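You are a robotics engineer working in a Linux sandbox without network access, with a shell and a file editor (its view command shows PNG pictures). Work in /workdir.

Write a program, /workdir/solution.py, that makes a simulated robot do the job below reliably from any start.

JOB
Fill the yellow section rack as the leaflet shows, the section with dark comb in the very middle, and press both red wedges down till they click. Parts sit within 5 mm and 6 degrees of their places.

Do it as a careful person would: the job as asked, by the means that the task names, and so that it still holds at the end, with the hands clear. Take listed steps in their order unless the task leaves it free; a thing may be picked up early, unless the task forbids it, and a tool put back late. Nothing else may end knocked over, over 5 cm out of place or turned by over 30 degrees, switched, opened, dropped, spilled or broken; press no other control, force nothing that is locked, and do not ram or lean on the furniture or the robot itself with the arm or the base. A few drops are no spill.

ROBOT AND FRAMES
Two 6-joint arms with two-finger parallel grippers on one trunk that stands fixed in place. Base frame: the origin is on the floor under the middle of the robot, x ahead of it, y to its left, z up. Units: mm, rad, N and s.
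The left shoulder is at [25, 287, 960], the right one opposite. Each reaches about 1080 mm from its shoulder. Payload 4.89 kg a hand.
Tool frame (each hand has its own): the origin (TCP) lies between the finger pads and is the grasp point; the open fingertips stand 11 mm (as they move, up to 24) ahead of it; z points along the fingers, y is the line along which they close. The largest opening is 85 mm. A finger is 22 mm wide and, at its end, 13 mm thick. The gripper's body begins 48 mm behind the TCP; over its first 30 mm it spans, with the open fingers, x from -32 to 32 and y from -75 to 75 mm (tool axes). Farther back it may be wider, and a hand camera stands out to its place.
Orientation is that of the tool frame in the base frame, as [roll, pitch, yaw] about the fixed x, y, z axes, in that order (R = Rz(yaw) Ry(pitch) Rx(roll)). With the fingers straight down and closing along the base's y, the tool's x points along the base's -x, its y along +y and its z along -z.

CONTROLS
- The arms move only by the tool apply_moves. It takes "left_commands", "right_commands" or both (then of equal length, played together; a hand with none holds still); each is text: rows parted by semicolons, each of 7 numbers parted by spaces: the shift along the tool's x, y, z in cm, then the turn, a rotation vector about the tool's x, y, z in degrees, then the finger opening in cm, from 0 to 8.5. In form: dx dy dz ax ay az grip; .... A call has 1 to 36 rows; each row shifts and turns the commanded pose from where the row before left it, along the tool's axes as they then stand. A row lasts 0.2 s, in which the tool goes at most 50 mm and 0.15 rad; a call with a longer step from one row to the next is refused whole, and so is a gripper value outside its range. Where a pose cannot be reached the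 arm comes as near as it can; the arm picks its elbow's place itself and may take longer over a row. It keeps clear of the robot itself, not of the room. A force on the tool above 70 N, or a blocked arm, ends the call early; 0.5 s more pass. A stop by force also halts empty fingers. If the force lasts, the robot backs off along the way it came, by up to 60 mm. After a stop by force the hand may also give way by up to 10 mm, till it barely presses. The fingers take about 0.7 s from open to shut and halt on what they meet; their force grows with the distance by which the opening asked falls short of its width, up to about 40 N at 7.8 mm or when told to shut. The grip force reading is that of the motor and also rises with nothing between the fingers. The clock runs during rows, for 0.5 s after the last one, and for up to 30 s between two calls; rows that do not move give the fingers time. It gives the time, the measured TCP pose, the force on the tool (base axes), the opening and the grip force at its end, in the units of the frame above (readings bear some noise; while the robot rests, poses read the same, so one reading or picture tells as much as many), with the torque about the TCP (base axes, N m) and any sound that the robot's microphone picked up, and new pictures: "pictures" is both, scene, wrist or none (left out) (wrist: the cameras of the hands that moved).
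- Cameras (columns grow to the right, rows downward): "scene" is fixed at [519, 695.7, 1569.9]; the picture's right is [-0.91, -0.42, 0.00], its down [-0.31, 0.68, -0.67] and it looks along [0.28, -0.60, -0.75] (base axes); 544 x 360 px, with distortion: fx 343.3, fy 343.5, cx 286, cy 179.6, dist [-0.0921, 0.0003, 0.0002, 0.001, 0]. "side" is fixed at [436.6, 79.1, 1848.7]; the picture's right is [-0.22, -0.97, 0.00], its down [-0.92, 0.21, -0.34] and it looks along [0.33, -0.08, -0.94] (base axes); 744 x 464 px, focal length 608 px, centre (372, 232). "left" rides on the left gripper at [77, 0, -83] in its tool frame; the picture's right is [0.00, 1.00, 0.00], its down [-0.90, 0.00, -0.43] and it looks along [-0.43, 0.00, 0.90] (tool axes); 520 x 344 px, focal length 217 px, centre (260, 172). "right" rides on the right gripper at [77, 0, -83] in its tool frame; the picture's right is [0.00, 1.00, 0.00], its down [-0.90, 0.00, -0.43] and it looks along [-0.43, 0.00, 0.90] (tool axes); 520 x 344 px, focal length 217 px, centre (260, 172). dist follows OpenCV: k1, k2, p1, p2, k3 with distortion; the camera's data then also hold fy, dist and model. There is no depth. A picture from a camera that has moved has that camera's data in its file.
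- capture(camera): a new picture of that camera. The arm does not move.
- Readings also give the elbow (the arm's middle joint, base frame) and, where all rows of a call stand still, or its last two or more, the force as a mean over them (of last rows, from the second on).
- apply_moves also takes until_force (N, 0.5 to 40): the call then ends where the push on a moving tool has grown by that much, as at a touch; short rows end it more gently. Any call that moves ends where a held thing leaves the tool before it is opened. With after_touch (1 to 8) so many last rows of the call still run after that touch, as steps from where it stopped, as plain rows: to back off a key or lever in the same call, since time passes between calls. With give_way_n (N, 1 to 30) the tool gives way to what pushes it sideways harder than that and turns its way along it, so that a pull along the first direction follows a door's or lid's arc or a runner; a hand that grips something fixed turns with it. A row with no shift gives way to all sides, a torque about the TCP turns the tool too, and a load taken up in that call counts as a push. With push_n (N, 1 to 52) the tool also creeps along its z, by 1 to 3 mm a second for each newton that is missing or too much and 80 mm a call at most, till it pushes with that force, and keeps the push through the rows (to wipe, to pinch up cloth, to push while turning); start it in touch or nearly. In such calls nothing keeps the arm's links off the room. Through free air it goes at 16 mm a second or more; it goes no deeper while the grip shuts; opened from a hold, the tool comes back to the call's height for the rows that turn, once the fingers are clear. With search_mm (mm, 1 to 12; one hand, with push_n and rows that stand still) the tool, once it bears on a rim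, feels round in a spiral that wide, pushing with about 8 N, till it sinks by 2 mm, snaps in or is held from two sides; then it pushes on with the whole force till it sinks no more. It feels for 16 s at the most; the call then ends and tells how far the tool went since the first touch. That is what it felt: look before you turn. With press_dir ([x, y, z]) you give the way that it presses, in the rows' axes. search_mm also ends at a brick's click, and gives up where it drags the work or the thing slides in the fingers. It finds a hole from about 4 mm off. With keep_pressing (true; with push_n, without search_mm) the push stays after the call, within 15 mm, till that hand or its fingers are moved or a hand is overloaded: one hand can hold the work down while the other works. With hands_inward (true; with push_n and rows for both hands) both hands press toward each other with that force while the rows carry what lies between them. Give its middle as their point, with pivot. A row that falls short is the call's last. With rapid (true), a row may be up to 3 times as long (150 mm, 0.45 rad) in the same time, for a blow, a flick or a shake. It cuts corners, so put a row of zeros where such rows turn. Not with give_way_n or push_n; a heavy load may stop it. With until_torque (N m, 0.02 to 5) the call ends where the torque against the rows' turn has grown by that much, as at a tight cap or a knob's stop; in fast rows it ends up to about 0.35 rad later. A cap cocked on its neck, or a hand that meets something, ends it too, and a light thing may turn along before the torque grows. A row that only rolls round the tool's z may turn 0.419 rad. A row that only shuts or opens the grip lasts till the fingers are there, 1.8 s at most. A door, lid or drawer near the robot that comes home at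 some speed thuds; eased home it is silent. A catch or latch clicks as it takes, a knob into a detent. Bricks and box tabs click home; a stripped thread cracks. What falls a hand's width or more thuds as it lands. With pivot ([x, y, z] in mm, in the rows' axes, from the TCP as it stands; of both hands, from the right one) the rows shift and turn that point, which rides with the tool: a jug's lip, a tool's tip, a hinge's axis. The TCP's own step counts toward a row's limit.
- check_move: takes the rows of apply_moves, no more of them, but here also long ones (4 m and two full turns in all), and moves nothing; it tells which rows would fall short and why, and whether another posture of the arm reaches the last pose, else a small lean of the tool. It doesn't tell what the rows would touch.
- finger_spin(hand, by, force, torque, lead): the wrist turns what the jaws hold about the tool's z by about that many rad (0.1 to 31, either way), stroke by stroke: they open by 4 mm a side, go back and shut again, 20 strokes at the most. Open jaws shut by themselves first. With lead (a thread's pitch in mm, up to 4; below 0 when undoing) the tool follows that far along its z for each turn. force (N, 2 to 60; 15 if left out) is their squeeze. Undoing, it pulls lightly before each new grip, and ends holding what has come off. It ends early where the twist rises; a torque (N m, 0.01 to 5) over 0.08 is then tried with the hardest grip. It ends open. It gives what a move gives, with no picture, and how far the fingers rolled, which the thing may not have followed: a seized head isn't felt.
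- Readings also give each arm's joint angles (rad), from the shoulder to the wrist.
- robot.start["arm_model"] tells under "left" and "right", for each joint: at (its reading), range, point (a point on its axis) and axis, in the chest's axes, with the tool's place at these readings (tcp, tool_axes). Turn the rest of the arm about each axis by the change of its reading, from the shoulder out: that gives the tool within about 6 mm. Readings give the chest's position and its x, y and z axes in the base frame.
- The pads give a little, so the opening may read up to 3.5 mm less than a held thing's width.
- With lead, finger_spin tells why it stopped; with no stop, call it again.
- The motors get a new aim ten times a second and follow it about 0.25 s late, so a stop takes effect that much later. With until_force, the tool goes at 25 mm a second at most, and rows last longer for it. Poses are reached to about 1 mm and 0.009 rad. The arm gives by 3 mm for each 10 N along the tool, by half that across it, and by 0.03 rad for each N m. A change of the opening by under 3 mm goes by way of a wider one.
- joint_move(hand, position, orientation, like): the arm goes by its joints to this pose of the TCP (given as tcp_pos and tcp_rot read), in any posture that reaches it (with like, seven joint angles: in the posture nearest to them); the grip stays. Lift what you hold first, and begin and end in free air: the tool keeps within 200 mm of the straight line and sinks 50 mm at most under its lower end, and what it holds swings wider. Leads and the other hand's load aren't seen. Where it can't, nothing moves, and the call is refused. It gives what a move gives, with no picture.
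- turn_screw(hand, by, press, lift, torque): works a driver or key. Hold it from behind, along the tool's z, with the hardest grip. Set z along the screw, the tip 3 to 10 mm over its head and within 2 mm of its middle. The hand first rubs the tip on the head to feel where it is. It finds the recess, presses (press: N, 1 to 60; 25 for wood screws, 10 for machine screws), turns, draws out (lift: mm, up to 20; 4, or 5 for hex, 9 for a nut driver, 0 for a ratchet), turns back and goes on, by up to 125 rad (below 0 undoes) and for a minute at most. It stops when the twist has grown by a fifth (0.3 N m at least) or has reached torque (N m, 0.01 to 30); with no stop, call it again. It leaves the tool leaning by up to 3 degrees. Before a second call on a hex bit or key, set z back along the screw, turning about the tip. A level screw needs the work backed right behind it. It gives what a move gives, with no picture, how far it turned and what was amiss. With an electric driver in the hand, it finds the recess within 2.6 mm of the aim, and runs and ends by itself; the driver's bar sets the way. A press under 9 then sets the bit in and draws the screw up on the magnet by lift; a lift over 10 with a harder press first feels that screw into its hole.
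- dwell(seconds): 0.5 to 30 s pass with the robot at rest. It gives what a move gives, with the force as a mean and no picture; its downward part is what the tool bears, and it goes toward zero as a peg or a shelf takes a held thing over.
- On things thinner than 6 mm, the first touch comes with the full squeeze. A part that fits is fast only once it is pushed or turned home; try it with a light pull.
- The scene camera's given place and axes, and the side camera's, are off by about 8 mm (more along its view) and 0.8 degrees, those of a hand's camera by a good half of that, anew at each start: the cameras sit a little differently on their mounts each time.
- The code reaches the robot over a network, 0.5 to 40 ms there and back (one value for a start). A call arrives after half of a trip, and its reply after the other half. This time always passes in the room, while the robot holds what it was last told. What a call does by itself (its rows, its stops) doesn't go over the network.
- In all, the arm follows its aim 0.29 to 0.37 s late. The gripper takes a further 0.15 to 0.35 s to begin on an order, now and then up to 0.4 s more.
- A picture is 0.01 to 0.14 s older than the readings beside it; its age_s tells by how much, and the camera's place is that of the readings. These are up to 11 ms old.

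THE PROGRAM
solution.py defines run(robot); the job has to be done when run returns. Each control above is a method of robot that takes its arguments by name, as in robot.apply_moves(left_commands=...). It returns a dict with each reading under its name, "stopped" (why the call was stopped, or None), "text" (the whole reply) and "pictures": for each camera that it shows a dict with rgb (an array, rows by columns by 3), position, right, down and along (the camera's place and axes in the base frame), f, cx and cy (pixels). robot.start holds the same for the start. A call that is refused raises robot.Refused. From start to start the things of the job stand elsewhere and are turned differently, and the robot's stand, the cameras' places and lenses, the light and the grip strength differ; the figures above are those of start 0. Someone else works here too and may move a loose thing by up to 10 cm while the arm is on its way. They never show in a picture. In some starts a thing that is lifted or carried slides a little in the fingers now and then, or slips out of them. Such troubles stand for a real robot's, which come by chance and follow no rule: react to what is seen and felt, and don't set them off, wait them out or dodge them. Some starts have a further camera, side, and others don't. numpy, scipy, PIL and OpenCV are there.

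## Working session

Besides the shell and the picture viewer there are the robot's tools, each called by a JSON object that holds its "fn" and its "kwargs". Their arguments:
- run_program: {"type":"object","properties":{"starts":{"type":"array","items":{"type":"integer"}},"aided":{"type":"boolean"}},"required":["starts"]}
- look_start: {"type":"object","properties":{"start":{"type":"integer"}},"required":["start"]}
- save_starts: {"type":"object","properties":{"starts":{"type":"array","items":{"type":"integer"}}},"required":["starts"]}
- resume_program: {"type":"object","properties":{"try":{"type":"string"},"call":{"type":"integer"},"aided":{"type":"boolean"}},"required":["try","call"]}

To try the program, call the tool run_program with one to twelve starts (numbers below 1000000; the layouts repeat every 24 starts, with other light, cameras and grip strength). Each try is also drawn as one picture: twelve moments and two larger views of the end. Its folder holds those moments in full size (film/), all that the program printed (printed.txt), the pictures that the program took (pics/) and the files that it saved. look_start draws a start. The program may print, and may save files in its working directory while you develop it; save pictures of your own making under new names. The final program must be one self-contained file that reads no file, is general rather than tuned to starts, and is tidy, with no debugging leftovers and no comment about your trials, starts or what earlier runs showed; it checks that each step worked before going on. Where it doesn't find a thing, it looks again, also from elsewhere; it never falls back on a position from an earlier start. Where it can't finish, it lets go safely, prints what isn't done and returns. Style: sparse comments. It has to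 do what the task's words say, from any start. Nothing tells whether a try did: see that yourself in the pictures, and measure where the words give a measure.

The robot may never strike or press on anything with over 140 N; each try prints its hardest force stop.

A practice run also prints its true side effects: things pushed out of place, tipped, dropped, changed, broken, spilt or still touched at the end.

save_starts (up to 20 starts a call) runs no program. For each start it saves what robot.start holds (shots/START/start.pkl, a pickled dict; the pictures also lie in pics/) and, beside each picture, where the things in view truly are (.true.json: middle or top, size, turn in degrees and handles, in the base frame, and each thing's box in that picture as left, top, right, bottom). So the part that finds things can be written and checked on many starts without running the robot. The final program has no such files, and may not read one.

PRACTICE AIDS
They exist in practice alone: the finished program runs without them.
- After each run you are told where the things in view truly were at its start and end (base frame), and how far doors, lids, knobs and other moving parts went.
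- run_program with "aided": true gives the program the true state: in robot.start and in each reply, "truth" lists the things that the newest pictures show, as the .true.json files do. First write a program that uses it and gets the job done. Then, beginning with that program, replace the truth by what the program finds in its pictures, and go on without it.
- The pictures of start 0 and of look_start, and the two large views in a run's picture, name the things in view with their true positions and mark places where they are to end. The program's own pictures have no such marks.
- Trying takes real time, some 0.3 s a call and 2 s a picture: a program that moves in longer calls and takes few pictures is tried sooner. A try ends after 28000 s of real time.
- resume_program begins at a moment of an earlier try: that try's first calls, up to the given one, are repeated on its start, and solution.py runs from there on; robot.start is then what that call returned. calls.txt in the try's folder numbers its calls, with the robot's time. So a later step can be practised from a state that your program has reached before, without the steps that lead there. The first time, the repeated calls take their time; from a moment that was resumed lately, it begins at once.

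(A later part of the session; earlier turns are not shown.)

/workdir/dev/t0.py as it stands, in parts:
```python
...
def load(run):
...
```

```bash
cd /workdir; cat src/e_job.py dev/trace.py
```

```text
# ---------------------------------------------------------------- the job
# Places are given in the rack's frame: x toward its far wall, z up from its rim.

ROWS = (65.6, 13.1, -39.4)
GROOVES = (38.9, -13.55)
FOLLOWER_SLOT = -70.3
WEDGE_SLOTS = ((-83.0, 85.0), (-83.0, -85.0))
SECTION_TOP = 18.0
OUTERMOST_WRIST = -530.0
DEPTH = {SECTION: 10, SEPARATOR: 15, FOLLOWER: 13, WEDGE: 18}
OPENING = {SECTION: 53, SEPARATOR: 18, FOLLOWER: 27, WEDGE: 62}
SECTION.grip_width, WEDGE.grip_width = 43, 46


class Job(Scene):

    # ------------------------------------------------------------ picking up

    def grasps(self, thing, hand):
        """Hand poses in the thing's frame, with their costs."""
        shape, s = thing.shape, hand.side
        tip = fingertip(shape.grip_width)
        if shape is WEDGE:
            options = [(0, 180, 0, 0)]
        elif shape is SECTION:
            options = [(0, s * 90, pitch, abs(pitch)) for pitch in range(-24, 25, 4)]
        else:
            options = [(s * along, s * 270, pitch, along / 2.5 + pitch)
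                       for along in range(30, 131, 10) for pitch in range(15, 46, 5)]
        return [(cost, tool((0, along, -DEPTH[shape]), heading, pitch) @ frame((0, 0, -tip)))
                for along, heading, pitch, cost in options]

    def best_grasp(self, thing, hands, seat):
        """The cheapest grasp that reaches both the thing and its seat and keeps the wrist off the wall."""
        choices = []
        for hand in hands:
            for cost, grasp in self.grasps(thing, hand):
                there = thing.pose @ grasp
                spare = min(hand.spare(shifted(there, 15 * UP)),
                            hand.spare(self.rack.pose @ shifted(seat @ grasp, 125 * UP)))
                outside = OUTERMOST_WRIST - hand.wrist(there)[1][1]
                choices.append((cost + 20 * max(12 - spare, 0) + 2 * max(outside, 0), spare, hand, grasp))
        _, spare, hand, grasp = min(choices, key=lambda choice: choice[0])
        note('grasp', hand.name, thing, round(spare, 1), np.round(grasp[:3, 3]), np.round(180 - tilt_of(grasp)))
        if spare < 1:
            raise Trouble(f'a {thing.shape.name} is out of reach')
        return hand, grasp

    def approach(self, thing, hands, seat):
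        """Hovers over the thing until it is seen right where it was thought to be."""
        for _ in range(4):
            hand, grasp = self.best_grasp(thing, hands, seat)
            self.park(self.other(hand))
            hand.grip, before = OPENING[thing.shape], thing.pose
            views = [self.look(hand, hand.raised(thing.pose @ grasp, 55))]
            if not self.relocate(thing, views):
                hand.grip = 85
                spot = (min(thing.at[0], 820), np.clip(thing.at[1], -360, 480), 1010)
                views = [self.look(hand, hand.raised(tool(spot, heading, 12), 0))
                         for heading in (hand.side * 90, 180, hand.side * 270)]
                if not self.relocate(thing, views):
                    raise Trouble(f'a {thing.shape.name} is not where it was')
            elif norm(thing.at - before[:3, 3]) < 6 and abs(yaw_of(inv(before) @ thing.pose)) < 4:
                return hand, grasp
        raise Trouble(f'a {thing.shape.name} keeps changing its place')

    def pick(self, thing, hands, seat):
        hand, grasp = self.approach(thing, hands, seat)
        target, shape = thing.pose @ grasp, thing.shape
        above = shifted(target, (DEPTH[shape] + 8) * UP)
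        hand.move(above, step=12)
        hand.align(target)
        hand.aim((0, 0, 0), above[:3, 3], within=(0.8, 0.8, 3))
        if hand.shift(target[:3, 3] - hand.pose[:3, 3], step=3, until_force=5):
            raise Trouble(f'the fingers met something beside a {shape.name}')
        hand.aim((0, 0, 0), target[:3, 3], within=(1, 1, 1), tries=2)
        hand.fingers(0)
        if abs(hand.opening - shape.grip_width) > 1.5 + 0.08 * shape.grip_width:
            hand.fingers(OPENING[shape])
            raise Trouble(f'the fingers did not close on a {shape.name}')
        hand.held, hand.hold = thing, inv(hand.pose) @ thing.pose
        hand.hold[1, 3] -= carry(hand.hold, (0, 0, -DEPTH[shape]))[1]
        self.loose.remove(thing)
        start, foot = hand.pose, thing.pose @ frame((0, 0, -shape.size[2]))
        clear = RACK.top + SECTION_TOP + 14 - foot[2, 3]
        hand.move(hand.raised(start, 10, foot), hand.raised(start, 24, foot), step=5)
        hand.move(*(hand.raised(start, height, foot) for height in (50, 80, 105, clear)), step=25)
        return hand

    # ------------------------------------------------------------ moving what is held

    def hand_for(self, hand, seat):
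        return self.rack.pose @ seat @ inv(hand.hold)

    def put(self, hand, point, target, within=(0.5, 0.5, 1.0)):
        """Brings a point of the held thing to a place in the rack."""
        hand.aim(carry(hand.hold, point), carry(self.rack.pose, target), self.rack.pose[:3, :3], within)

    def where(self, hand, point):
        return carry(self.local(hand.pose @ hand.hold), point)

    def finger_room(self, hand, floor):
        """How far the hand may sink before a fingertip gets to this height."""
        tips = carry(self.local(hand.pose), [(x, 0, fingertip(hand.opening)) for x in (-11, 11)])
        return tips[:, 2].min() - floor

    def check_hold(self, hand, views, freedom, guesses):
        """Measures how the held thing sits in the fingers."""
        thing, others, fits = hand.held, self.things(), []
        for guess in [np.eye(4)] + guesses:
            thing.pose = hand.pose @ hand.hold @ guess
            fit({thing: freedom}, views, others, (10, 7, 4, 2.5, 1.5))
            fits.append((thing.support, thing.pose))
            if thing.support > 0.75:
                break
        support, pose = max(fits, key=lambda item: item[0])
        note('hold', [round(f[0], 2) for f in fits], inv(hand.pose @ hand.hold) @ pose)
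        if support < 0.45:
            raise Trouble(f'the held {thing.shape.name} cannot be made out')
        hand.hold = inv(hand.pose) @ pose

    def hover(self, hand, seat, observer=None):
        """Holds the thing over its seat, and measures the rack and the hold there."""
        shape = hand.held.shape
        height = SECTION_TOP + 14 + shape.size[2] - seat[2, 3]
        for _ in range(4):
            before, hold = self.rack.pose, hand.hold
            hand.move(hand.raised(self.hand_for(hand, shifted(seat, height * UP)), 0), step=30)
            views = [self.look(hand)]
            if observer:
                views.append(self.look(observer, self.watch_post(observer)))
            self.find_rack(hand, views)
            if norm(self.rack.at - before[:3, 3]) > 8 or abs(yaw_of(self.local(before))) > 3:
                continue
            if observer:
                fit({self.rack: (1, 0.3, 0, 0, 0, 0.3)}, views[:1], self.things(), (2, 1.5))
                guesses = [frame((0, y, z), (turn, 0, 0)) for turn in (0, -4, 4, -9, 9) for y, z in ((0, -5), (9, 0), (-9, 0))]
                self.check_hold(hand, views[1:], (0.2, 10, 10, 5, 0.1, 0.05), guesses)
            else:
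                guesses = [frame((0, 0, z), (turn, 0, 0)) for z in (-4, 0) for turn in (0, -6, 6)]
                self.check_hold(hand, views, (3, 6, 6, 5, 2, 1), guesses)
            change = inv(hold) @ hand.hold
            if norm(change[:3, 3]) < 6 and norm(turn_of(change)) < 3:
                return
        raise Trouble(f'the {shape.name} does not keep its place over the rack')

    def watch_post(self, hand):
        hand.grip = 85
        spot = carry(self.rack.pose, (-120, hand.side * 155, 160))
        return tool(spot, yaw_of(self.rack.pose) + 180 - hand.side * 20, -45)

    def release(self, hand, seat):
        thing = hand.held
        hand.held = None
        hand.fingers(min(hand.opening + 9, 85))
        thing.seat = seat
        self.placed.append(thing)
        hand.move(hand.raised(hand.pose, 55), step=20)
        return thing

    def inspect(self, thing, views, freedom=(3, 3, 3, 2, 2, 3)):
        """Measures a placed thing; returns how far it is off the seat it was given."""
        self.relocate(self.rack, views)
        others, meant = self.things(), thing.seat
        fit({thing: freedom}, views, others)
        miss = inv(meant) @ self.local(thing.pose)
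        note('placed', thing, self.local(thing.pose), miss)
        if thing.support > 0.45:
            thing.seat = self.local(thing.pose)
            return miss
        return None

    # ------------------------------------------------------------ sections

    def lower_section(self, hand, seat, aside, last):
        """Lowers the held section clear of its neighbours, then sidles it into its place."""
        foot, (x, y, _) = (0, 0, -108), seat[:3, 3]
        entry = shifted(seat, (-3.5, aside, 108 + 6))
        hand.move(self.hand_for(hand, entry), step=10)
        hand.align(self.hand_for(hand, entry))
        self.put(hand, foot, (x - 3.5, y + aside, SECTION_TOP + 6), (1, 1, 3))
        if last:
            if hand.shift((7 - self.where(hand, foot)[2]) * UP, step=3, until_force=3):
                return False
            self.put(hand, foot, (x - 3.5, y, 6), (1, 0.4, 2))
        depth = self.where(hand, foot)[2] - (SECTION_TOP - 108 + 3)
        room = self.finger_room(hand, SECTION_TOP + 3 if x < ROWS[0] - 10 else 3)
        goal = self.where(hand, foot)[2] - min(depth, room)
        for force in (3, 6):
            if self.where(hand, foot)[2] > goal + 1.5:
                hand.shift((goal - self.where(hand, foot)[2]) * UP, step=4, until_force=force)
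            if self.where(hand, foot)[2] > -8:
                return False
        if self.where(hand, foot)[2] > goal + 4:
            return False
        self.put(hand, (0, 0, -70), (x, y, goal + 38 - 1), (0.4, 0.5, 0.8))
        if depth < room:
            hand.shift(-4 * UP, step=1, until_force=2.5)
        return True

    def place_section(self, section, hand, row, column, first_side):
        """Each row is filled from one end, so that the last section finds all the spare room."""
        beside = [t.seat[1, 3] for t in self.placed if t.shape is SECTION and abs(t.seat[0, 3] - ROWS[row]) < 20]
        last = len(beside) == 2
        if last:
            y = column * min((column * beside[-1] + 108 + 109.5) / 2, 108.6)
        elif beside:
            y = first_side * max(first_side * beside[-1] - 108.4, 0)
        else:
            y = column * 109.1
        seat = frame((ROWS[row], y, SECTION_TOP))
        hand = self.pick(section, [hand], seat)
        for _ in range(4):
            self.hover(hand, shifted(seat, (-3.5, hand.side * (0 if column else 90), 0)))
            if not column:
                hand.move(self.hand_for(hand, shifted(seat, (-3.5, 0, 122))), step=20)
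            if self.lower_section(hand, seat, -4 * first_side, last):
                self.release(hand, seat)
                self.inspect(section, [self.look(hand)])
                return
            hand.shift((SECTION_TOP + 12 - self.where(hand, (0, 0, -108))[2]) * UP, step=6)
        raise Trouble('a section does not go into its place')

    def next_section(self, hand, dark):
        sections = [t for t in self.loose if t.shape is SECTION and t.dark == dark]
        if not sections or not any(t.dark for t in self.loose + self.placed):
            raise Trouble(f'no section with {"dark" if dark else "new"} comb was found')
        return min(sections, key=lambda t: t.at[0] + 1000 * (hand.side * (t.at[1] - self.rack.at[1]) < 0))

    def fill_slot(self, row, column, first_side):
        dark = (row, column) == (1, 0)
        side = column or sum(np.sign(t.at[1] - self.rack.at[1]) for t in self.loose
                             if t.shape is SECTION and t.dark == dark) + first_side * 1.5 * (not dark)
        hand = self.hands[bool(side < 0)]
        self.place_section(self.next_section(hand, dark), hand, row, column, first_side)

    # ------------------------------------------------------------ boards and wedges

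    def bearing(self, hand, point, unloaded):
        """The upward force on a point of the held thing."""
        force, moment = (now - before for now, before in zip(hand.load(), unloaded))
        lever = np.cross(hand.pose[:3, :3] @ carry(hand.hold, point), UP) / 1000
        return (force[2] / 0.3 ** 2 + moment @ lever / 0.03 ** 2) / (1 / 0.3 ** 2 + lever @ lever / 0.03 ** 2)

    def feel_in(self, hand, point, axis, depth, unloaded, touch):
        """Sinks a point of the held thing below the rim; while it bears on the rim, sweeps for the opening."""
        way = self.rack.pose[:3, axis]
        sweep = [0.7 * (-1) ** leg for leg in range(5) for _ in range(2 * leg + 2)]
        for _ in range(60):
            force = self.bearing(hand, point, unloaded)
            height = self.where(hand, point)[2]
            note('feel', round(force, 2), np.round(self.where(hand, point), 2))
            if force < touch:
                if height < -depth:
                    return True
                hand.shift(-1.6 * UP, step=0.8)
            elif sweep:
                hand.shift(way * sweep.pop(0), step=0.35)
            else:
                break
        return False

    def lower_board(self, hand, seat, nudge):
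        """Leads the end far from the hand into the rack first, then the other."""
        shape, s = hand.held.shape, hand.side
        x, half, high = seat[0, 3], shape.size[1] / 2, shape.size[2]
        far, near = np.array([0, -s * half, -high]), np.array([0, s * half, -high])
        slant = 1.5 if shape is SEPARATOR else 0.8

        def pose(back, height, turn):
            corner = frame((x - back, -s * half + nudge, height), (s * turn, 0, 0))
            return self.hand_for(hand, corner @ frame(-far))

        hand.move(pose(4, SECTION_TOP + 6, slant), step=10)
        hand.align(pose(4, 0, slant), 0.3)
        self.put(hand, far, (x - 4, -s * half + nudge, SECTION_TOP + 6), (1, 1, 3))
        unloaded = hand.load()
        if hand.shift((4 - self.where(hand, far)[2]) * UP, step=3, until_force=3):
            return False
        self.put(hand, far, (x, -s * half + nudge, 2), (0.25, 0.7, 1))
        if not self.feel_in(hand, far, 0, 3.5, unloaded, 0.6):
            return False
        height = min(self.where(hand, near)[2], 2)
        self.put(hand, near, (x, s * half + nudge, height), (0.25, 1, 1))
        if not self.feel_in(hand, near, 0, 3.5, unloaded, 1.1):
            return False
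        hand.move(pose(0, self.where(hand, far)[2] - 3, 0), step=2, until_force=5)
        for _ in range(2):
            room = self.finger_room(hand, SECTION_TOP + 2)
            if room > 2:
                hand.shift(-room * UP, step=4, until_force=5)
        return self.finger_room(hand, SECTION_TOP + 2) < 8

    def place_board(self, shape, x):
        boards = [t for t in self.loose if t.shape is shape]
        if not boards:
            raise Trouble(f'no {shape.name} was found')
        board = min(boards, key=lambda t: t.at[0])
        seat = frame((x, 0, shape.size[2] - 90))
        hand = self.pick(board, self.hands, seat)
        observer = self.other(hand)
        for nudge in (0, 1.5, -1.5, 0):
            self.hover(hand, shifted(seat, (-4, 0, 0)), observer)
            if self.lower_board(hand, seat, nudge):
                self.release(hand, seat)
                self.inspect(board, [self.look(observer), self.look(hand)], (1, 3, 10, 3, 0.3, 0.3))
                return
            lowest = min(self.where(hand, (0, k * shape.size[1] / 2, -shape.size[2]))[2] for k in (-1, 1))
            hand.shift((SECTION_TOP + 12 - lowest) * UP, step=5)
        raise Trouble(f'the {shape.name} does not go into its place')

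    def place_wedge(self, x, y):
        wedges = [t for t in self.loose if t.shape is WEDGE]
        if not wedges:
            raise Trouble('no wedge was found')
        wedge, seat, tip = min(wedges, key=lambda t: t.at[0]), frame((x, y, 26)), (0, 0, -96)
        hand = self.pick(wedge, self.hands, seat)
        self.hover(hand, seat)
        hand.move(self.hand_for(hand, shifted(seat, (0, 0, 76))), step=10)
        hand.align(self.hand_for(hand, seat))
        self.put(hand, tip, (x, y, 3), (0.5, 0.25, 1))
        self.look(hand)
        self.look(self.other(hand), tool(carry(self.rack.pose, (-170, y - 110, 90)), 215, -45))
        self.park(self.other(hand))
        self.feel_in(hand, tip, 1, 4, hand.load(), 1.5)
        for i in range(24):
            hand.shift(-4 * UP, step=1, until_force=12)
            print(self.where(hand, (0, 0, 0)), hand.load(), self.readings['text'][-100:])
            if hand.load()[0][2] > 30 or self.where(hand, (0, 0, 0))[2] < 22:
                break
        self.release(hand, seat)
        self.inspect(wedge, [self.look(hand)])

    def work(self):
        self.survey()
        for row, side in enumerate((1, -1, 1)):
            for column in (side, 0, -side):
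                self.fill_slot(row, column, side)
            if row < 2:
                self.place_board(SEPARATOR, GROOVES[row])
        self.place_board(FOLLOWER, FOLLOWER_SLOT)
        for x, y in WEDGE_SLOTS:
            self.place_wedge(x, y)
        for hand in self.hands:
            self.park(hand)


def run(robot):
    Job(robot).work()
import pickle, os
def _f(a):
    if isinstance(a, Thing): return f"<{a.shape.name}{'*' if a.dark else ''} {_f(a.pose)} sup={a.support:.2f}/{a.seen}>"
    if isinstance(a, np.ndarray) and a.shape == (4, 4): return f"{np.round(a[:3,3],1).tolist()}{np.round(turn_of(a),2).tolist()}"
    return str(a).replace('np.float64', '')
def note(*a): print(' '.join(_f(x) for x in a), flush=True)
def trace(hand, rows, options, reply):
    p = hand.pose; n = hand.name; _S['calls'] += 1
    extra = {k: v for k, v in reply.items() if 'sound' in k or 'heard' in k}
    print(f"   [{_S['calls']} {n[0]} t={reply['clock']:.1f} n={len(rows)} {options.get('until_force') or ''} p={np.round(p[:3,3],1).tolist()} r={np.round(turn_of(p @ inv(HOME)),2).tolist()} F={reply[n+'_ft_force']} M={reply[n+'_moment']} w={hand.opening} {(reply['stopped'] or '')[:100]} {extra or ''}]", flush=True)
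_S = dict(calls=0, n=0)
def record(scene, hand, picture):
    _S['calls'] += 1; _S['n'] += 1
    print(f"   [{_S['calls']} picture {_S['n']} {hand.name}]")
    T = scene.things() if scene.rack else []
    d = dict(pic={k: v for k, v in picture.items() if k != 'rgb'}, jpg=cv2.imencode('.png', picture['rgb'])[1], hand=hand.name, call=_S['calls'],
             hands={h.name: dict(pose=h.pose, opening=h.opening, mount=h.mount, bias=h.bias, grip=h.grip, hold=h.hold, held=T.index(h.held) if h.held else None) for h in scene.hands},
             things=[dict(name=t.shape.name, pose=t.pose, dark=t.dark, seat=t.seat, kind='placed' if t in scene.placed else 'loose' if t in scene.loose else '') for t in T])
    with open('log.pkl', 'ab') as f: pickle.dump(d, f)
```

```bash
cd /workdir; ls runs; ls runs/014_start0 runs/014_start0/pics | head -100; sed -n '/^   \[348 /,$p' runs/014_start0/printed.txt | cut -c1-220 | head -90
```

```text
003_start1
004_start0
005_start0
006_start0
007_start0
008_start0
009_start0
010_start0
011_start0
012_start1
013_start12
013_start15
013_start17
013_start22
013_start27
013_start4
013_start7
013_start9
014_start0
014_start12
014_start9
runs/014_start0:
calls.txt
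film
film.png
log.pkl
pics
printed.txt
solution.py

runs/014_start0/pics:
000_left.json
000_left.png
000_right.json
000_right.png
000_scene.json
000_scene.png
000_side.json
000_side.png
003_right.json
003_right.png
006_right.json
006_right.png
008_right.json
008_right.png
011_right.json
011_right.png
013_right.json
013_right.png
016_right.json
016_right.png
018_right.json
018_right.png
022_left.json
022_left.png
025_left.json
025_left.png
027_left.json
027_left.png
030_left.json
030_left.png
032_left.json
032_left.png
035_left.json
035_left.png
037_left.json
037_left.png
040_left.json
040_left.png
050_left.json
050_left.png
059_left.json
059_left.png
061_left.json
061_left.png
070_left.json
070_left.png
084_left.json
084_left.png
088_right.json
088_right.png
099_right.json
099_right.png
113_right.json
113_right.png
117_left.json
117_left.png
128_left.json
128_left.png
131_right.json
131_right.png
168_right.json
168_right.png
169_left.json
169_left.png
173_right.json
173_right.png
182_right.json
182_right.png
189_right.json
189_right.png
191_right.json
191_right.png
200_right.json
200_right.png
211_right.json
211_right.png
214_left.json
214_left.png
222_left.json
222_left.png
232_left.json
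232_left.png
234_left.json
234_left.png
242_left.json
242_left.png
244_right.json
244_right.png
283_right.json
283_right.png
   [348 picture 56 left]
confirm 2 <rack [710.0, 12.4, 838.0][0.0, 0.0, -0.76] sup=0.90/477>
placed <follower board [639.9, 13.5, 838.3][-0.14, -0.06, -0.62] sup=0.97/312> [-70.1, 0.2, 0.3][-0.14, -0.06, 0.13] [0.2, 0.2, 0.3][-0.14, -0.06, 0.13]
grasp left <wedge [673.2, 470.1, 842.0][0.0, 0.0, -7.9] sup=0.69/266> 212.0 [-0. -0.  3.] 0.0
   [349 r t=578.4 n=8  p=[559.9, -380.0, 1049.2] r=[0.09, -0.17, 0.32] F=[-0.8, 0.4, 0.2] M=[-0.03, -0.02, 0.01] w=85.3  ]
   [350 l t=582.5 n=17  p=[672.9, 470.9, 898.8] r=[0.02, -0.12, -8.06] F=[0.7, 0.8, 0.2] M=[-0.01, 0.02, 0.03] w=61.8  ]
   [351 picture 57 left]
confirm 1 <wedge [672.9, 471.1, 842.0][0.0, 0.0, -7.23] sup=0.70/161>
   [352 l t=584.2 n=4  p=[674.3, 470.5, 873.2] r=[0.03, -0.12, -7.2] F=[-0.3, 0.0, 0.2] M=[-0.02, -0.01, -0.01] w=61.8  ]
   [353 l t=585.3 n=2  p=[672.1, 471.0, 871.3] r=[0.03, -0.12, -7.2] F=[0.6, -0.3, 0.1] M=[-0.01, 0.02, -0.02] w=61.8  ]
   [354 l t=586.2 n=1  p=[673.2, 470.4, 871.3] r=[0.03, -0.12, -7.2] F=[-0.2, -0.3, -0.6] M=[0.04, -0.02, -0.04] w=61.8  ]
   [355 l t=588.7 n=9 5 p=[673.6, 471.0, 845.9] r=[0.03, -0.12, -7.2] F=[-0.3, -0.4, 0.1] M=[-0.04, -0.01, 0.03] w=61.8  ]
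   [356 l t=591.1 n=2  p=[673.6, 471.0, 846.0] r=[0.03, -0.12, -7.2] F=[0.4, 0.1, -0.6] M=[0.01, 0.01, 0.0] w=46.2  ]
   [357 l t=593.0 n=6  p=[673.3, 471.5, 870.1] r=[0.03, -0.12, -7.2] F=[-0.8, -0.2, -0.6] M=[-0.01, -0.01, -0.01] w=46.2  ]
   [358 l t=595.1 n=7  p=[673.8, 471.0, 969.3] r=[0.03, -0.12, -7.2] F=[0.1, 0.5, -0.1] M=[0.0, 0.03, 0.01] w=46.2  ]
   [359 l t=598.6 n=14  p=[628.8, 97.6, 969.9] r=[0.09, -0.12, -0.66] F=[0.3, 0.0, -0.5] M=[-0.01, 0.01, 0.0] w=46.2  ]
   [360 picture 58 left]
confirm 1 <rack [710.4, 12.4, 838.0][0.0, 0.0, -0.83] sup=0.98/246>
hold [(0.97)] [0.9, 0.2, -0.8][-0.32, -2.87, -0.23]
   [361 l t=600.4 n=4  p=[628.8, 99.0, 944.8] r=[0.45, 2.86, -0.62] F=[0.4, 0.2, 0.0] M=[-0.01, 0.03, -0.01] w=46.2  ]
   [362 l t=601.5 n=2  p=[629.0, 98.3, 942.4] r=[0.45, 2.86, -0.62] F=[0.0, 0.8, -0.3] M=[0.0, 0.0, 0.05] w=46.2  ]
   [363 picture 59 left]
   [364 r t=604.5 n=11  p=[539.8, -10.1, 928.1] r=[13.81, -43.52, 33.18] F=[0.6, -0.1, -0.2] M=[-0.05, -0.01, 0.02] w=85.3  ]
   [365 picture 60 right]
   [366 r t=607.5 n=11  p=[558.5, -379.7, 1049.7] r=[0.09, -0.11, -0.09] F=[0.3, 0.2, 0.3] M=[-0.03, 0.0, 0.01] w=85.3  ]
   [367 l t=609.0 n=4  p=[629.1, 98.3, 942.4] r=[0.45, 2.86, -0.62] F=[0.2, -1.0, 0.2] M=[0.01, -0.04, 0.01] w=46.2  ]
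   [368 l t=610.5 n=4  p=[629.1, 98.3, 942.4] r=[0.45, 2.86, -0.62] F=[-0.9, -0.1, 0.1] M=[-0.03, -0.01, 0.0] w=46.2  ]
feel 0.23 [-82.72  85.07   3.59]
   [369 l t=611.6 n=2  p=[629.2, 98.0, 940.9] r=[0.45, 2.86, -0.62] F=[0.2, -0.2, -1.1] M=[0.0, 0.01, -0.02] w=46.2  ]
   [370 l t=613.1 n=4  p=[629.2, 98.0, 940.9] r=[0.45, 2.86, -0.62] F=[0.2, -0.7, 0.4] M=[0.01, 0.0, 0.01] w=46.2  ]
feel -0.02 [-82.62  84.77   2.09]
   [371 l t=614.2 n=2  p=[629.2, 98.1, 939.6] r=[0.45, 2.86, -0.62] F=[0.2, 0.4, -0.2] M=[-0.01, 0.0, 0.01] w=46.2  ]
   [372 l t=615.7 n=4  p=[629.2, 98.1, 939.6] r=[0.45, 2.86, -0.62] F=[-0.6, 0.1, 0.7] M=[-0.05, -0.04, 0.02] w=46.2  ]
feel 0.22 [-82.62  84.87   0.79]
   [373 l t=616.9 n=2  p=[629.1, 97.9, 938.1] r=[0.45, 2.86, -0.62] F=[1.0, 0.6, 0.4] M=[0.0, 0.02, 0.02] w=46.2  ]
   [374 l t=618.4 n=4  p=[629.1, 97.9, 938.1] r=[0.45, 2.86, -0.62] F=[0.2, -0.7, -1.0] M=[0.01, -0.02, -0.02] w=46.2  ]
feel 0.18 [-82.72  84.67  -0.71]
   [375 l t=619.5 n=2  p=[628.7, 97.7, 937.5] r=[0.39, 2.69, -0.73] F=[0.6, 0.7, 4.0] M=[0.0, -0.02, -0.01] w=46.2  ]
   [376 l t=621.0 n=4  p=[628.7, 97.7, 937.5] r=[0.4, 2.81, -0.73] F=[0.9, 0.4, 3.3] M=[-0.02, 0.02, 0.02] w=46.2  ]
feel 3.71 [-83.01  84.36  -1.31]
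   [377 l t=622.1 n=2  p=[629.2, 98.4, 937.7] r=[0.11, 2.92, -0.72] F=[-0.3, -1.8, 4.7] M=[-0.14, 0.12, 0.0] w=46.2  ]
   [378 l t=623.6 n=4  p=[629.3, 98.6, 937.7] r=[0.22, 2.92, -0.73] F=[-0.7, -1.9, 4.1] M=[-0.09, 0.1, 0.04] w=46.2  ]
feel 4.34 [-82.63  84.97  -1.11]
   [379 l t=624.7 n=2  p=[629.3, 98.7, 937.7] r=[0.22, 2.92, -0.73] F=[-0.5, -0.2, 3.7] M=[-0.04, 0.08, -0.01] w=46.2  ]
   [380 l t=626.2 n=4  p=[629.4, 98.7, 937.7] r=[0.34, 2.81, -0.73] F=[0.0, -0.4, 3.5] M=[-0.04, 0.05, -0.06] w=46.2  ]
feel 4.25 [-82.33  85.27  -1.11]
   [381 l t=627.3 n=2  p=[629.4, 98.8, 937.7] r=[0.34, 2.81, -0.73] F=[0.5, 0.2, 4.0] M=[-0.05, 0.03, 0.0] w=46.2  ]
   [382 l t=628.9 n=4  p=[629.5, 98.8, 937.7] r=[0.34, 2.81, -0.73] F=[-0.6, -0.1, 3.9] M=[-0.03, 0.05, -0.01] w=46.2  ]
feel 4.26 [-82.23  85.37  -1.11]
   [383 l t=630.0 n=2  p=[629.2, 98.5, 937.7] r=[0.51, 2.69, -0.62] F=[1.2, 1.4, 4.4] M=[0.01, -0.06, 0.03] w=46.2  ]
   [384 l t=631.5 n=4  p=[629.3, 98.3, 937.7] r=[0.39, 2.69, -0.73] F=[0.5, 0.2, 4.2] M=[0.04, 0.05, -0.02] w=46.2  ]
feel 4.22 [-82.22  84.97  -1.11]
   [385 l t=632.6 n=2  p=[629.4, 98.3, 937.7] r=[0.4, 2.81, -0.73] F=[0.3, 0.0, 4.2] M=[-0.01, 0.04, -0.02] w=46.2  ]
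   [386 l t=634.1 n=4  p=[629.4, 98.3, 937.7] r=[0.4, 2.81, -0.73] F=[-0.2, -0.1, 4.1] M=[0.05, 0.0, -0.04] w=46.2  ]
feel 4.57 [-82.32  84.97  -1.11]
   [387 l t=635.2 n=2  p=[628.8, 97.1, 937.7] r=[0.51, 2.8, -0.73] F=[1.1, 1.4, 2.1] M=[0.05, -0.02, -0.01] w=46.2  ]
   [388 l t=636.7 n=4  p=[628.7, 96.9, 937.7] r=[0.4, 2.81, -0.73] F=[0.6, 1.1, 2.4] M=[0.01, -0.06, -0.02] w=46.2  ]
feel 2.93 [-83.    83.56  -1.11]
   [389 l t=637.8 n=2  p=[628.8, 96.8, 937.6] r=[0.4, 2.81, -0.73] F=[-0.7, 0.3, 5.1] M=[0.03, 0.02, -0.02] w=46.2  ]
   [390 l t=639.3 n=4  p=[628.7, 97.0, 937.6] r=[0.34, 2.81, -0.73] F=[0.7, -1.1, 4.3] M=[-0.1, 0.02, 0.03] w=46.2  ]
feel 4.9 [-83.    83.56  -1.21]
   [391 l t=640.5 n=2  p=[628.7, 97.2, 937.6] r=[0.22, 2.81, -0.73] F=[-0.2, 0.0, 4.1] M=[-0.09, 0.01, 0.05] w=46.2  ]
   [392 l t=642.0 n=4  p=[628.7, 97.3, 937.6] r=[0.34, 2.81, -0.73] F=[0.3, -1.1, 3.2] M=[-0.06, -0.01, 0.04] w=46.2  ]
feel 4.52 [-83.01  83.86  -1.21]
   [393 l t=643.1 n=2  p=[629.0, 97.9, 937.7] r=[0.11, 2.81, -0.72] F=[0.3, -0.6, 4.5] M=[-0.13, 0.01, -0.01] w=46.2  ]
   [394 l t=644.6 n=4  p=[629.0, 98.0, 937.7] r=[0.22, 2.81, -0.73] F=[-0.3, -1.4, 3.9] M=[-0.07, 0.01, 0.04] w=46.2  ]
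feel 4.4 [-82.72  84.36  -1.11]
   [395 l t=645.7 n=2  p=[629.3, 99.1, 937.6] r=[0.11, 2.81, -0.72] F=[0.4, -2.2, 3.5] M=[-0.15, 0.02, 0.05] w=46.2  ]
   [396 l t=647.2 n=4  p=[629.3, 99.3, 937.6] r=[0.22, 2.81, -0.73] F=[-0.7, -1.0, 4.5] M=[-0.1, 0.05, -0.02] w=46.2  ]
feel 4.29 [-82.44  85.67  -1.21]
   [397 l t=648.3 n=2  p=[629.2, 99.5, 937.6] r=[0.22, 2.69, -0.73] F=[-0.2, -0.2, 4.8] M=[-0.1, 0.02, 0.03] w=46.2  ]
   [398 l t=649.9 n=4  p=[629.2, 99.6, 937.6] r=[0.22, 2.69, -0.73] F=[-0.3, -1.0, 3.2] M=[-0.05, 0.0, -0.03] w=46.2  ]
feel 4.28 [-82.34  85.97  -1.21]
   [399 l t=651.0 n=2  p=[629.1, 100.0, 937.5] r=[0.22, 2.69, -0.73] F=[0.3, -0.4, 3.7] M=[-0.06, -0.05, -0.02] w=46.2  ]
   [400 l t=652.5 n=4  p=[629.1, 100.3, 937.5] r=[0.22, 2.69, -0.73] F=[-0.1, -1.3, 4.1] M=[-0.12, -0.03, 0.01] w=46.2  ]
feel 3.99 [-82.45  86.67  -1.31]
   [401 l t=653.6 n=2  p=[629.1, 100.3, 937.5] r=[0.22, 2.69, -0.73] F=[-0.1, -1.6, 3.8] M=[-0.1, 0.0, 0.03] w=46.2  ]
   [402 l t=655.1 n=4  p=[629.1, 100.4, 937.5] r=[0.22, 2.69, -0.73] F=[0.2, -0.4, 4.2] M=[-0.1, -0.02, 0.01] w=46.2  ]
feel 4.0 [-82.45  86.77  -1.31]
   [403 l t=656.2 n=2  p=[629.2, 100.3, 937.5] r=[0.4, 2.81, -0.73] F=[0.6, 0.1, 2.7] M=[0.0, -0.02, -0.03] w=46.2  ]
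   [404 l t=657.7 n=4  p=[629.2, 100.3, 937.5] r=[0.34, 2.81, -0.73] F=[0.4, 0.0, 2.3] M=[0.01, 0.02, 0.06] w=46.2  ]
feel 2.83 [-82.55  86.87  -1.31]
   [405 l t=658.8 n=2  p=[629.0, 99.3, 937.6] r=[0.62, 2.8, -0.62] F=[1.0, 1.4, 2.0] M=[0.09, -0.05, 0.01] w=46.2  ]
   [406 l t=660.3 n=4  p=[628.9, 99.0, 937.6] r=[0.51, 2.8, -0.62] F=[1.1, 1.6, 2.8] M=[0.05, -0.05, 0.02] w=46.2  ]
feel 3.24 [-82.83  85.87  -1.21]
   [407 l t=661.5 n=2  p=[629.0, 98.5, 937.8] r=[0.63, 2.92, -0.74] F=[-0.2, 0.7, 5.9] M=[0.12, 0.05, -0.03] w=46.2  ]
   [408 l t=663.0 n=4  p=[629.1, 98.3, 937.8] r=[0.51, 2.92, -0.73] F=[-0.3, 0.9, 5.5] M=[0.07, 0.07, 0.01] w=46.2  ]
feel 6.1 [-82.82  85.17  -1.01]
   [409 l t=664.1 n=2  p=[628.6, 97.8, 937.5] r=[0.62, 2.8, -0.62] F=[0.6, 2.2, 3.4] M=[0.11, -0.08, -0.03] w=46.2  ]
   [410 l t=665.6 n=4  p=[628.5, 97.5, 937.4] r=[0.51, 2.8, -0.73] F=[1.5, 0.9, 3.8] M=[0.05, -0.01, 0.01] w=46.2  ]
```

```bash
cd /workdir; cat dev/t0.py dev/mont.py dev/t2.py; python3 - <<'E'
import json
d=json.load(open('shots/0/pics/000_scene.true.json')) if __import__('os').path.exists('shots/0/pics/000_scene.true.json') else None
print(json.dumps(d)[:3500])
E
ls shots/0 shots/0/pics
```

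```text
import sys,glob,pickle,time
for f in ('a_core','b_vision','c_hand'): exec(open(f'/workdir/src/{f}.py').read())
class FH:
    def __init__(s,n): s.name=n; s.mount=np.eye(4); s.bias=np.zeros(3)
def load(run):
    log=pickle.load(open(f'/workdir/runs/{run}/log.pkl','rb')); H={n:FH(n) for n in('left','right')}; V=[]; T=[]
    for d in log:
        for n in H: H[n].pose,H[n].opening=d['hands'][n]
        v=View(d['pic'],H[d['hand']],list(H.values())); v.tag=d['hand'][0]+d['tag']; v.rgb=d['pic']['rgb']; V.append(v)
        tr=d['truth']; tr=tr['things'] if isinstance(tr,dict) else tr
        for t in tr or []:
            if not any(t['name']==u['name'] and t['centre']==u['centre'] for u in T): T.append(t)
    return H,V,T
def draw(views,things,out='/workdir/v/a.png',z=1.5,cols=2):
    ims=[]
    for v in views:
        a=cv2.resize(np.clip(v.image[...,::-1]+(1-v.clear[...,None])*[60,0,0],0,255).astype(np.uint8),None,fx=z,fy=z,interpolation=cv2.INTER_CUBIC)
        so=[t.solid() for t in things]
        for t in things:
            P=carry(t.pose,t.shape.points); P=P[v.shows(P,so)]
            for u in v.project(P)[0]: cv2.circle(a,tuple(np.round(((u+.5)*z-.5)*8).astype(int)),6,(255,0,255),-1,cv2.LINE_AA,3)
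        ims.append(a)
    while len(ims)%cols: ims.append(ims[0]*0)
    cv2.imwrite(out,np.vstack([np.hstack(ims[i:i+cols]) for i in range(0,len(ims),cols)]))
def near(t,T,key):
    c=[u for u in T if key in u['name']]; u=min(c,key=lambda u:norm(t.at[:2]-u['centre'][:2]))
    return np.round(t.at[:2]-u['centre'][:2],1).tolist()+[round((yaw_of(t.pose)-u['yaw'])%180-90,1)]
RUNS=sorted(r.split('/')[-2] for r in glob.glob('/workdir/runs/013_*/log.pkl'))
import sys,cv2,glob,numpy as np
def mont(fs,out,cols=2,z=1.5):
    ims=[]
    for f in fs:
        a=cv2.imread(f); a=cv2.resize(a,(int(520*z),int(344*z)),interpolation=cv2.INTER_CUBIC if z>1 else cv2.INTER_AREA)
        cv2.putText(a,f.split('/')[-1],(4,14),0,0.5,(0,255,255),1); ims.append(a)
    while len(ims)%cols: ims.append(ims[0]*0)
    cv2.imwrite(out,np.vstack([np.hstack(ims[i:i+cols]) for i in range(0,len(ims),cols)]))
if __name__=='__main__':
    d=sys.argv[1]; fs=sorted(glob.glob(d+'/pics/*.png')); 
    idx=eval('list('+sys.argv[2]+')'); 
    mont([fs[i] for i in idx if i<len(fs)],sys.argv[3],int(sys.argv[4]) if len(sys.argv)>4 else 2,float(sys.argv[5]) if len(sys.argv)>5 else 1.5)
from t0 import *
def cal(run):
    H,V,T=load(run)
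    c=search(RACK.outline,RACK.tint,V[:1],frame((760,0,RACK.top)),(160,200),np.arange(-20,21,1.5),3,grain=3)
    for n,vs in (('right',V[7:]),('left',V[:7])):
        r=Thing(RACK,c[0][1])
        fit({r:STANDING},vs,radii=(12,9,7,5,3),mounts=[H[n]])
        for v in vs: v.mask()
        fit({r:STANDING},vs,radii=(2,1.5),mounts=[H[n]])
    return H,V,T,r
if __name__=='__main__':
  for run in RUNS[::-1]:
    H,V,T,r=cal(run); print(run)
    c=search(SECTION.outline,SECTION.tint,V,frame((800,0,SECTION.top)),(230,560),np.arange(-90,90,4),9)
    S=[Thing(SECTION,p) for _,p in c]
    for s in S: fit({s:STANDING},V,[r]+S,radii=(4,2.5,1.5))
    so=[t.solid() for t in [r]+S]
    P=np.array([(x,y,z) for x in(-2.5,2.5) for y in range(-36,37,8) for z in range(-90,-20,6)],float); o=[]
    for s in sorted(S,key=lambda s:s.at[1]):
        C=np.vstack([v.colours(carry(s.pose,P),so) for v in V]); m=np.median(C,0)
        o.append((len(C),np.round(m).astype(int).tolist(),round(m[1]/m[0],2)))
    print('  ',o)
    A=[]
    for sh,n,span,ang in ((FOLLOWER,2,(200,200),np.arange(-24,24.1,.6)),(SEPARATOR,3,(200,200),np.arange(-24,24.1,.6)),(WEDGE,3,(230,560),np.arange(-90,90,6))):
        t0=time.time()
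        c=search(sh.outline,sh.tint,V,frame((850,0,sh.top)),span,ang,n,grain=1.5 if sh is not FOLLOWER else 2)
        B=[Thing(sh,p) for _,p in c]; o=[]
        for b,x in zip(B,c):
            fit({b:(30,30,0,0,3 if sh is SEPARATOR else 0,10)},V,[r]+S+A,radii=(3,2,1.5))
            col=np.median(np.vstack([v.colours(carry(b.pose,[(0,y*sh.size[1]/10,.5) for y in range(-4,5)]),[]) for v in V]),0)
            o.append((round(x[0],2),round(b.support,2),near(b,T,sh.name[:5] if sh is not WEDGE else 'wedge'),round(turn_of(b.pose)[1],1),np.round(col).astype(int).tolist()))
        print('  ',sh.name,o,round(time.time()-t0,1)); A+=B[:1 if sh is FOLLOWER else 2]
  draw([V[i] for i in (1,5,8,12)],[r]+S+A)
{"time_s": 0.0, "things": [{"name": "section rack", "centre": [709.0, 12.0, 789.0], "size": [351.0, 203.0, 98.0], "yaw": -91.0, "tilt": 0, "foot_top_z": [740.0, 838.0], "box": [265, 127, 374, 248]}, {"name": "new section", "centre": [660.0, 281.0, 794.0], "size": [108.0, 47.0, 108.0], "yaw": -77.0, "tilt": 0, "foot_top_z": [740.0, 848.0], "box": [289, 228, 317, 290]}, {"name": "new section", "centre": [765.0, 263.0, 794.0], "size": [108.0, 47.0, 108.0], "yaw": -89.0, "tilt": 0, "foot_top_z": [740.0, 848.0], "box": [250, 208, 285, 268]}, {"name": "new section", "centre": [834.0, 327.0, 794.0], "size": [108.0, 47.0, 108.0], "yaw": -88.0, "tilt": 0, "foot_top_z": [740.0, 848.0], "box": [211, 218, 252, 278]}, {"name": "new section", "centre": [913.0, 256.0, 794.0], "size": [108.0, 47.0, 108.0], "yaw": -105.0, "tilt": 0, "foot_top_z": [740.0, 848.0], "box": [197, 189, 243, 245]}, {"name": "bait section", "centre": [678.0, -407.0, 794.0], "size": [108.0, 47.0, 108.0], "yaw": -76.0, "tilt": 0, "foot_top_z": [740.0, 848.0], "box": [362, 88, 379, 129]}, {"name": "new section", "centre":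 [671.0, -244.0, 794.0], "size": [108.0, 47.0, 108.0], "yaw": -90.0, "tilt": 0, "foot_top_z": [740.0, 848.0], "box": [349, 111, 371, 142]}, {"name": "new section", "centre": [747.0, -267.0, 794.0], "size": [108.0, 47.0, 108.0], "yaw": -86.0, "tilt": 0, "foot_top_z": [740.0, 848.0], "box": [330, 102, 353, 136]}, {"name": "new section", "centre": [843.0, -252.0, 794.0], "size": [108.0, 47.0, 108.0], "yaw": -98.0, "tilt": 0, "foot_top_z": [740.0, 848.0], "box": [300, 98, 328, 139]}, {"name": "new section", "centre": [959.0, -257.0, 794.0], "size": [108.0, 47.0, 108.0], "yaw": -85.0, "tilt": 0, "foot_top_z": [740.0, 848.0], "box": [274, 89, 297, 131]}, {"name": "slotted separator", "centre": [911.0, -11.0, 790.0], "size": [337.0, 3.0, 89.0], "yaw": -87.0, "tilt": 2, "foot_top_z": [746.0, 835.0], "box": [242, 116, 287, 204]}, {"name": "slotted separator", "centre": [946.0, -9.0, 790.0], "size": [337.0, 3.0, 89.0], "yaw": -87.0, "tilt": 2, "foot_top_z": [746.0, 835.0], "box": [232, 114, 277, 196]}, {"name": "follower board", "centre": [873.0, -13.0, 791.0], "size": [323.0, 12.0, 90.0], "yaw": -87.0, "tilt": 0, "foot_top_z": [746.0, 836.0], "box": [253, 119, 297, 205]}, {"name": "wedge", "centre": [673.0, 471.0, 794.0], "size": [46.0, 11.0, 96.0], "yaw": -98.0, "tilt": 0, "foot_top_z": [746.0, 842.0], "box": [253, 309, 271, 335]}, {"name": "wedge", "centre": [729.0, 463.0, 794.0], "size": [46.0, 11.0, 96.0], "yaw": -98.0, "tilt": 0, "foot_top_z": [746.0, 842.0], "box": [232, 295, 250, 320]}]}
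shots/0:
pics
start.pkl

shots/0/pics:
000_left.json
000_left.png
000_left.true.json
000_right.json
000_right.png
000_right.true.json
000_scene.json
000_scene.png
000_scene.true.json
000_side.json
000_side.png
000_side.true.json
```

```bash
cd /workdir; python3 - <<'E'
import cv2,numpy as np
a=cv2.imread('runs/014_start0/pics/365_right.png'); b=cv2.imread('runs/014_start0/pics/363_left.png')
A=cv2.resize(a,None,fx=2,fy=2,interpolation=cv2.INTER_CUBIC); B=cv2.resize(b[100:344,130:390],None,fx=4,fy=4,interpolation=cv2.INTER_CUBIC)
cv2.imwrite('v/a.png',A); cv2.imwrite('v/b.png',B)
E
sed -n '/^   \[410 /,$p' runs/014_start0/printed.txt | cut -c1-250 | grep -v '^feel' | tail -42
```

```text
   [437 l t=701.2 n=4 12 p=[628.9, 102.0, 937.5] r=[0.22, 2.92, -0.73] F=[-0.7, -0.7, 11.2] M=[-0.06, 0.13, -0.01] w=46.2  ]
   [438 l t=702.7 n=4  p=[629.0, 102.0, 937.5] r=[0.22, 2.75, -0.67] F=[-0.5, -1.1, 10.9] M=[-0.04, 0.13, 0.02] w=46.2  ]
[-82.80415346  88.61445319  94.69115236] (array([-0.2 , -0.52, 11.09]), array([-0.04,  0.13,  0.02])) on: [-0.3, 0.1, 959.9]
chest axes: [[1.0, 0.0, 0.0002], [0.0, 1.0, 0.0001], [-0.0002, -0.0001, 1.0]]
   [439 l t=704.2 n=4  p=[629.1, 102.0, 937.5] r=[0.22, 2.75, -0.67] F=[0.3, 0.3, 11.4] M=[-0.09, 0.11, -0.01] w=46.2  ]
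   [440 l t=705.7 n=4 12 p=[630.0, 102.1, 937.1] r=[0.11, 2.69, -0.67] F=[-0.2, -1.7, 21.9] M=[-0.1, 0.13, -0.02] w=46.2  ]
   [441 l t=707.2 n=4  p=[629.6, 102.3, 937.2] r=[-0.02, 2.52, -0.72] F=[0.9, -2.3, 20.9] M=[-0.13, 0.04, -0.02] w=46.2  ]
[-81.68666386  88.72081642  94.29060616] (array([ 1.31, -1.8 , 21.01]), array([-0.13,  0.04, -0.02])) n: [-0.5, -0.0, 959.9]
chest axes: [[1.0, 0.0, 0.0004], [0.0, 1.0, 0.0001], [-0.0004, -0.0001, 1.0]]
   [442 l t=708.7 n=4  p=[629.6, 102.3, 937.2] r=[-0.02, 2.52, -0.72] F=[2.0, -1.9, 20.5] M=[-0.15, 0.09, -0.02] w=46.2  ]
   [443 l t=710.2 n=4 12 p=[631.0, 102.1, 936.9] r=[0.05, 2.29, -0.72] F=[2.2, -2.3, 27.1] M=[-0.12, 0.05, 0.03] w=46.2  ]
   [444 l t=711.7 n=4  p=[631.0, 102.1, 936.9] r=[0.05, 2.29, -0.72] F=[2.2, -1.7, 26.4] M=[-0.14, 0.08, -0.01] w=46.2  ]
[-80.6529225   88.73064214  94.09030014] (array([ 2.29, -1.91, 26.93]), array([-0.14,  0.08, -0.01])) n: [-0.5, -0.0, 959.9]
chest axes: [[1.0, 0.0, 0.0005], [0.0, 1.0, 0.0001], [-0.0005, -0.0001, 1.0]]
   [445 l t=713.2 n=4  p=[631.0, 102.1, 936.9] r=[0.05, 2.29, -0.72] F=[2.1, -1.5, 27.1] M=[-0.11, 0.08, 0.03] w=46.2  ]
   [446 l t=714.8 n=4 12 p=[630.9, 102.1, 935.2] r=[0.1, 2.12, -0.72] F=[3.6, -1.0, 30.8] M=[-0.08, -0.04, -0.02] w=46.2  ]
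   [447 l t=716.3 n=4  p=[630.9, 102.1, 935.1] r=[0.1, 2.12, -0.72] F=[3.8, -1.4, 30.9] M=[-0.08, 0.01, 0.03] w=46.2  ]
[-80.73848569  88.7340229   92.39049243] (array([ 3.08, -1.02, 30.37]), array([-0.08,  0.01,  0.03])) n: [-0.6, -0.0, 959.9]
chest axes: [[1.0, 0.0, 0.0005], [0.0, 1.0, 0.0001], [-0.0005, -0.0001, 1.0]]
   [448 l t=717.8 n=4  p=[630.8, 102.1, 935.1] r=[0.1, 2.12, -0.72] F=[3.5, -1.5, 30.0] M=[-0.1, 0.01, 0.03] w=46.2  ]
   [449 l t=720.1 n=2  p=[630.7, 102.1, 935.4] r=[0.04, 2.12, -0.72] F=[0.1, 0.1, -0.4] M=[0.03, 0.0, 0.02] w=55.7  ]
   [450 l t=721.6 n=4  p=[628.7, 103.2, 975.5] r=[0.34, 2.69, -0.73] F=[-0.1, 0.7, -0.2] M=[0.0, 0.0, -0.02] w=55.7  ]
Traceback (most recent call last):
  File "solution.py", line 1024, in run
    Job(robot).work()
    ~~~~~~~~~~~~~~~^^
  File "solution.py", line 1018, in work
    self.place_wedge(x, y)
    ~~~~~~~~~~~~~~~~^^^^^^
  File "solution.py", line 1006, in place_wedge
    self.release(hand, seat)
    ~~~~~~~~~~~~^^^^^^^^^^^^
  File "solution.py", line 833, in release
    hand.move(hand.raised(hand.pose, 55), step=20)
    ~~~~~~~~~^^^^^^^^^^^^^^^^^^^^^^^^^^^^^^^^^^^^^
  File "solution.py", line 446, in move
    raise Trouble(f'the {self.name} hand did not get to its place ({stopped or "fell short"})')
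<run_path>.Trouble: the left hand did not get to its place (fell short)[ WARN:0@0.031] global loadsave.cpp:275 findDecoder imread_('runs/014_start0/pics/365_right.png'): can't open/read file: check file path/integrity
[ WARN:0@0.032] global loadsave.cpp:275 findDecoder imread_('runs/014_start0/pics/363_left.png'): can't open/read file: check file path/integrity
Traceback (most recent call last):
  File "<stdin>", line 3, in <module>
cv2.error: OpenCV(4.12.0) /io/opencv/modules/imgproc/src/resize.cpp:4208: error: (-215:Assertion failed) !ssize.empty() in function 'resize'
```

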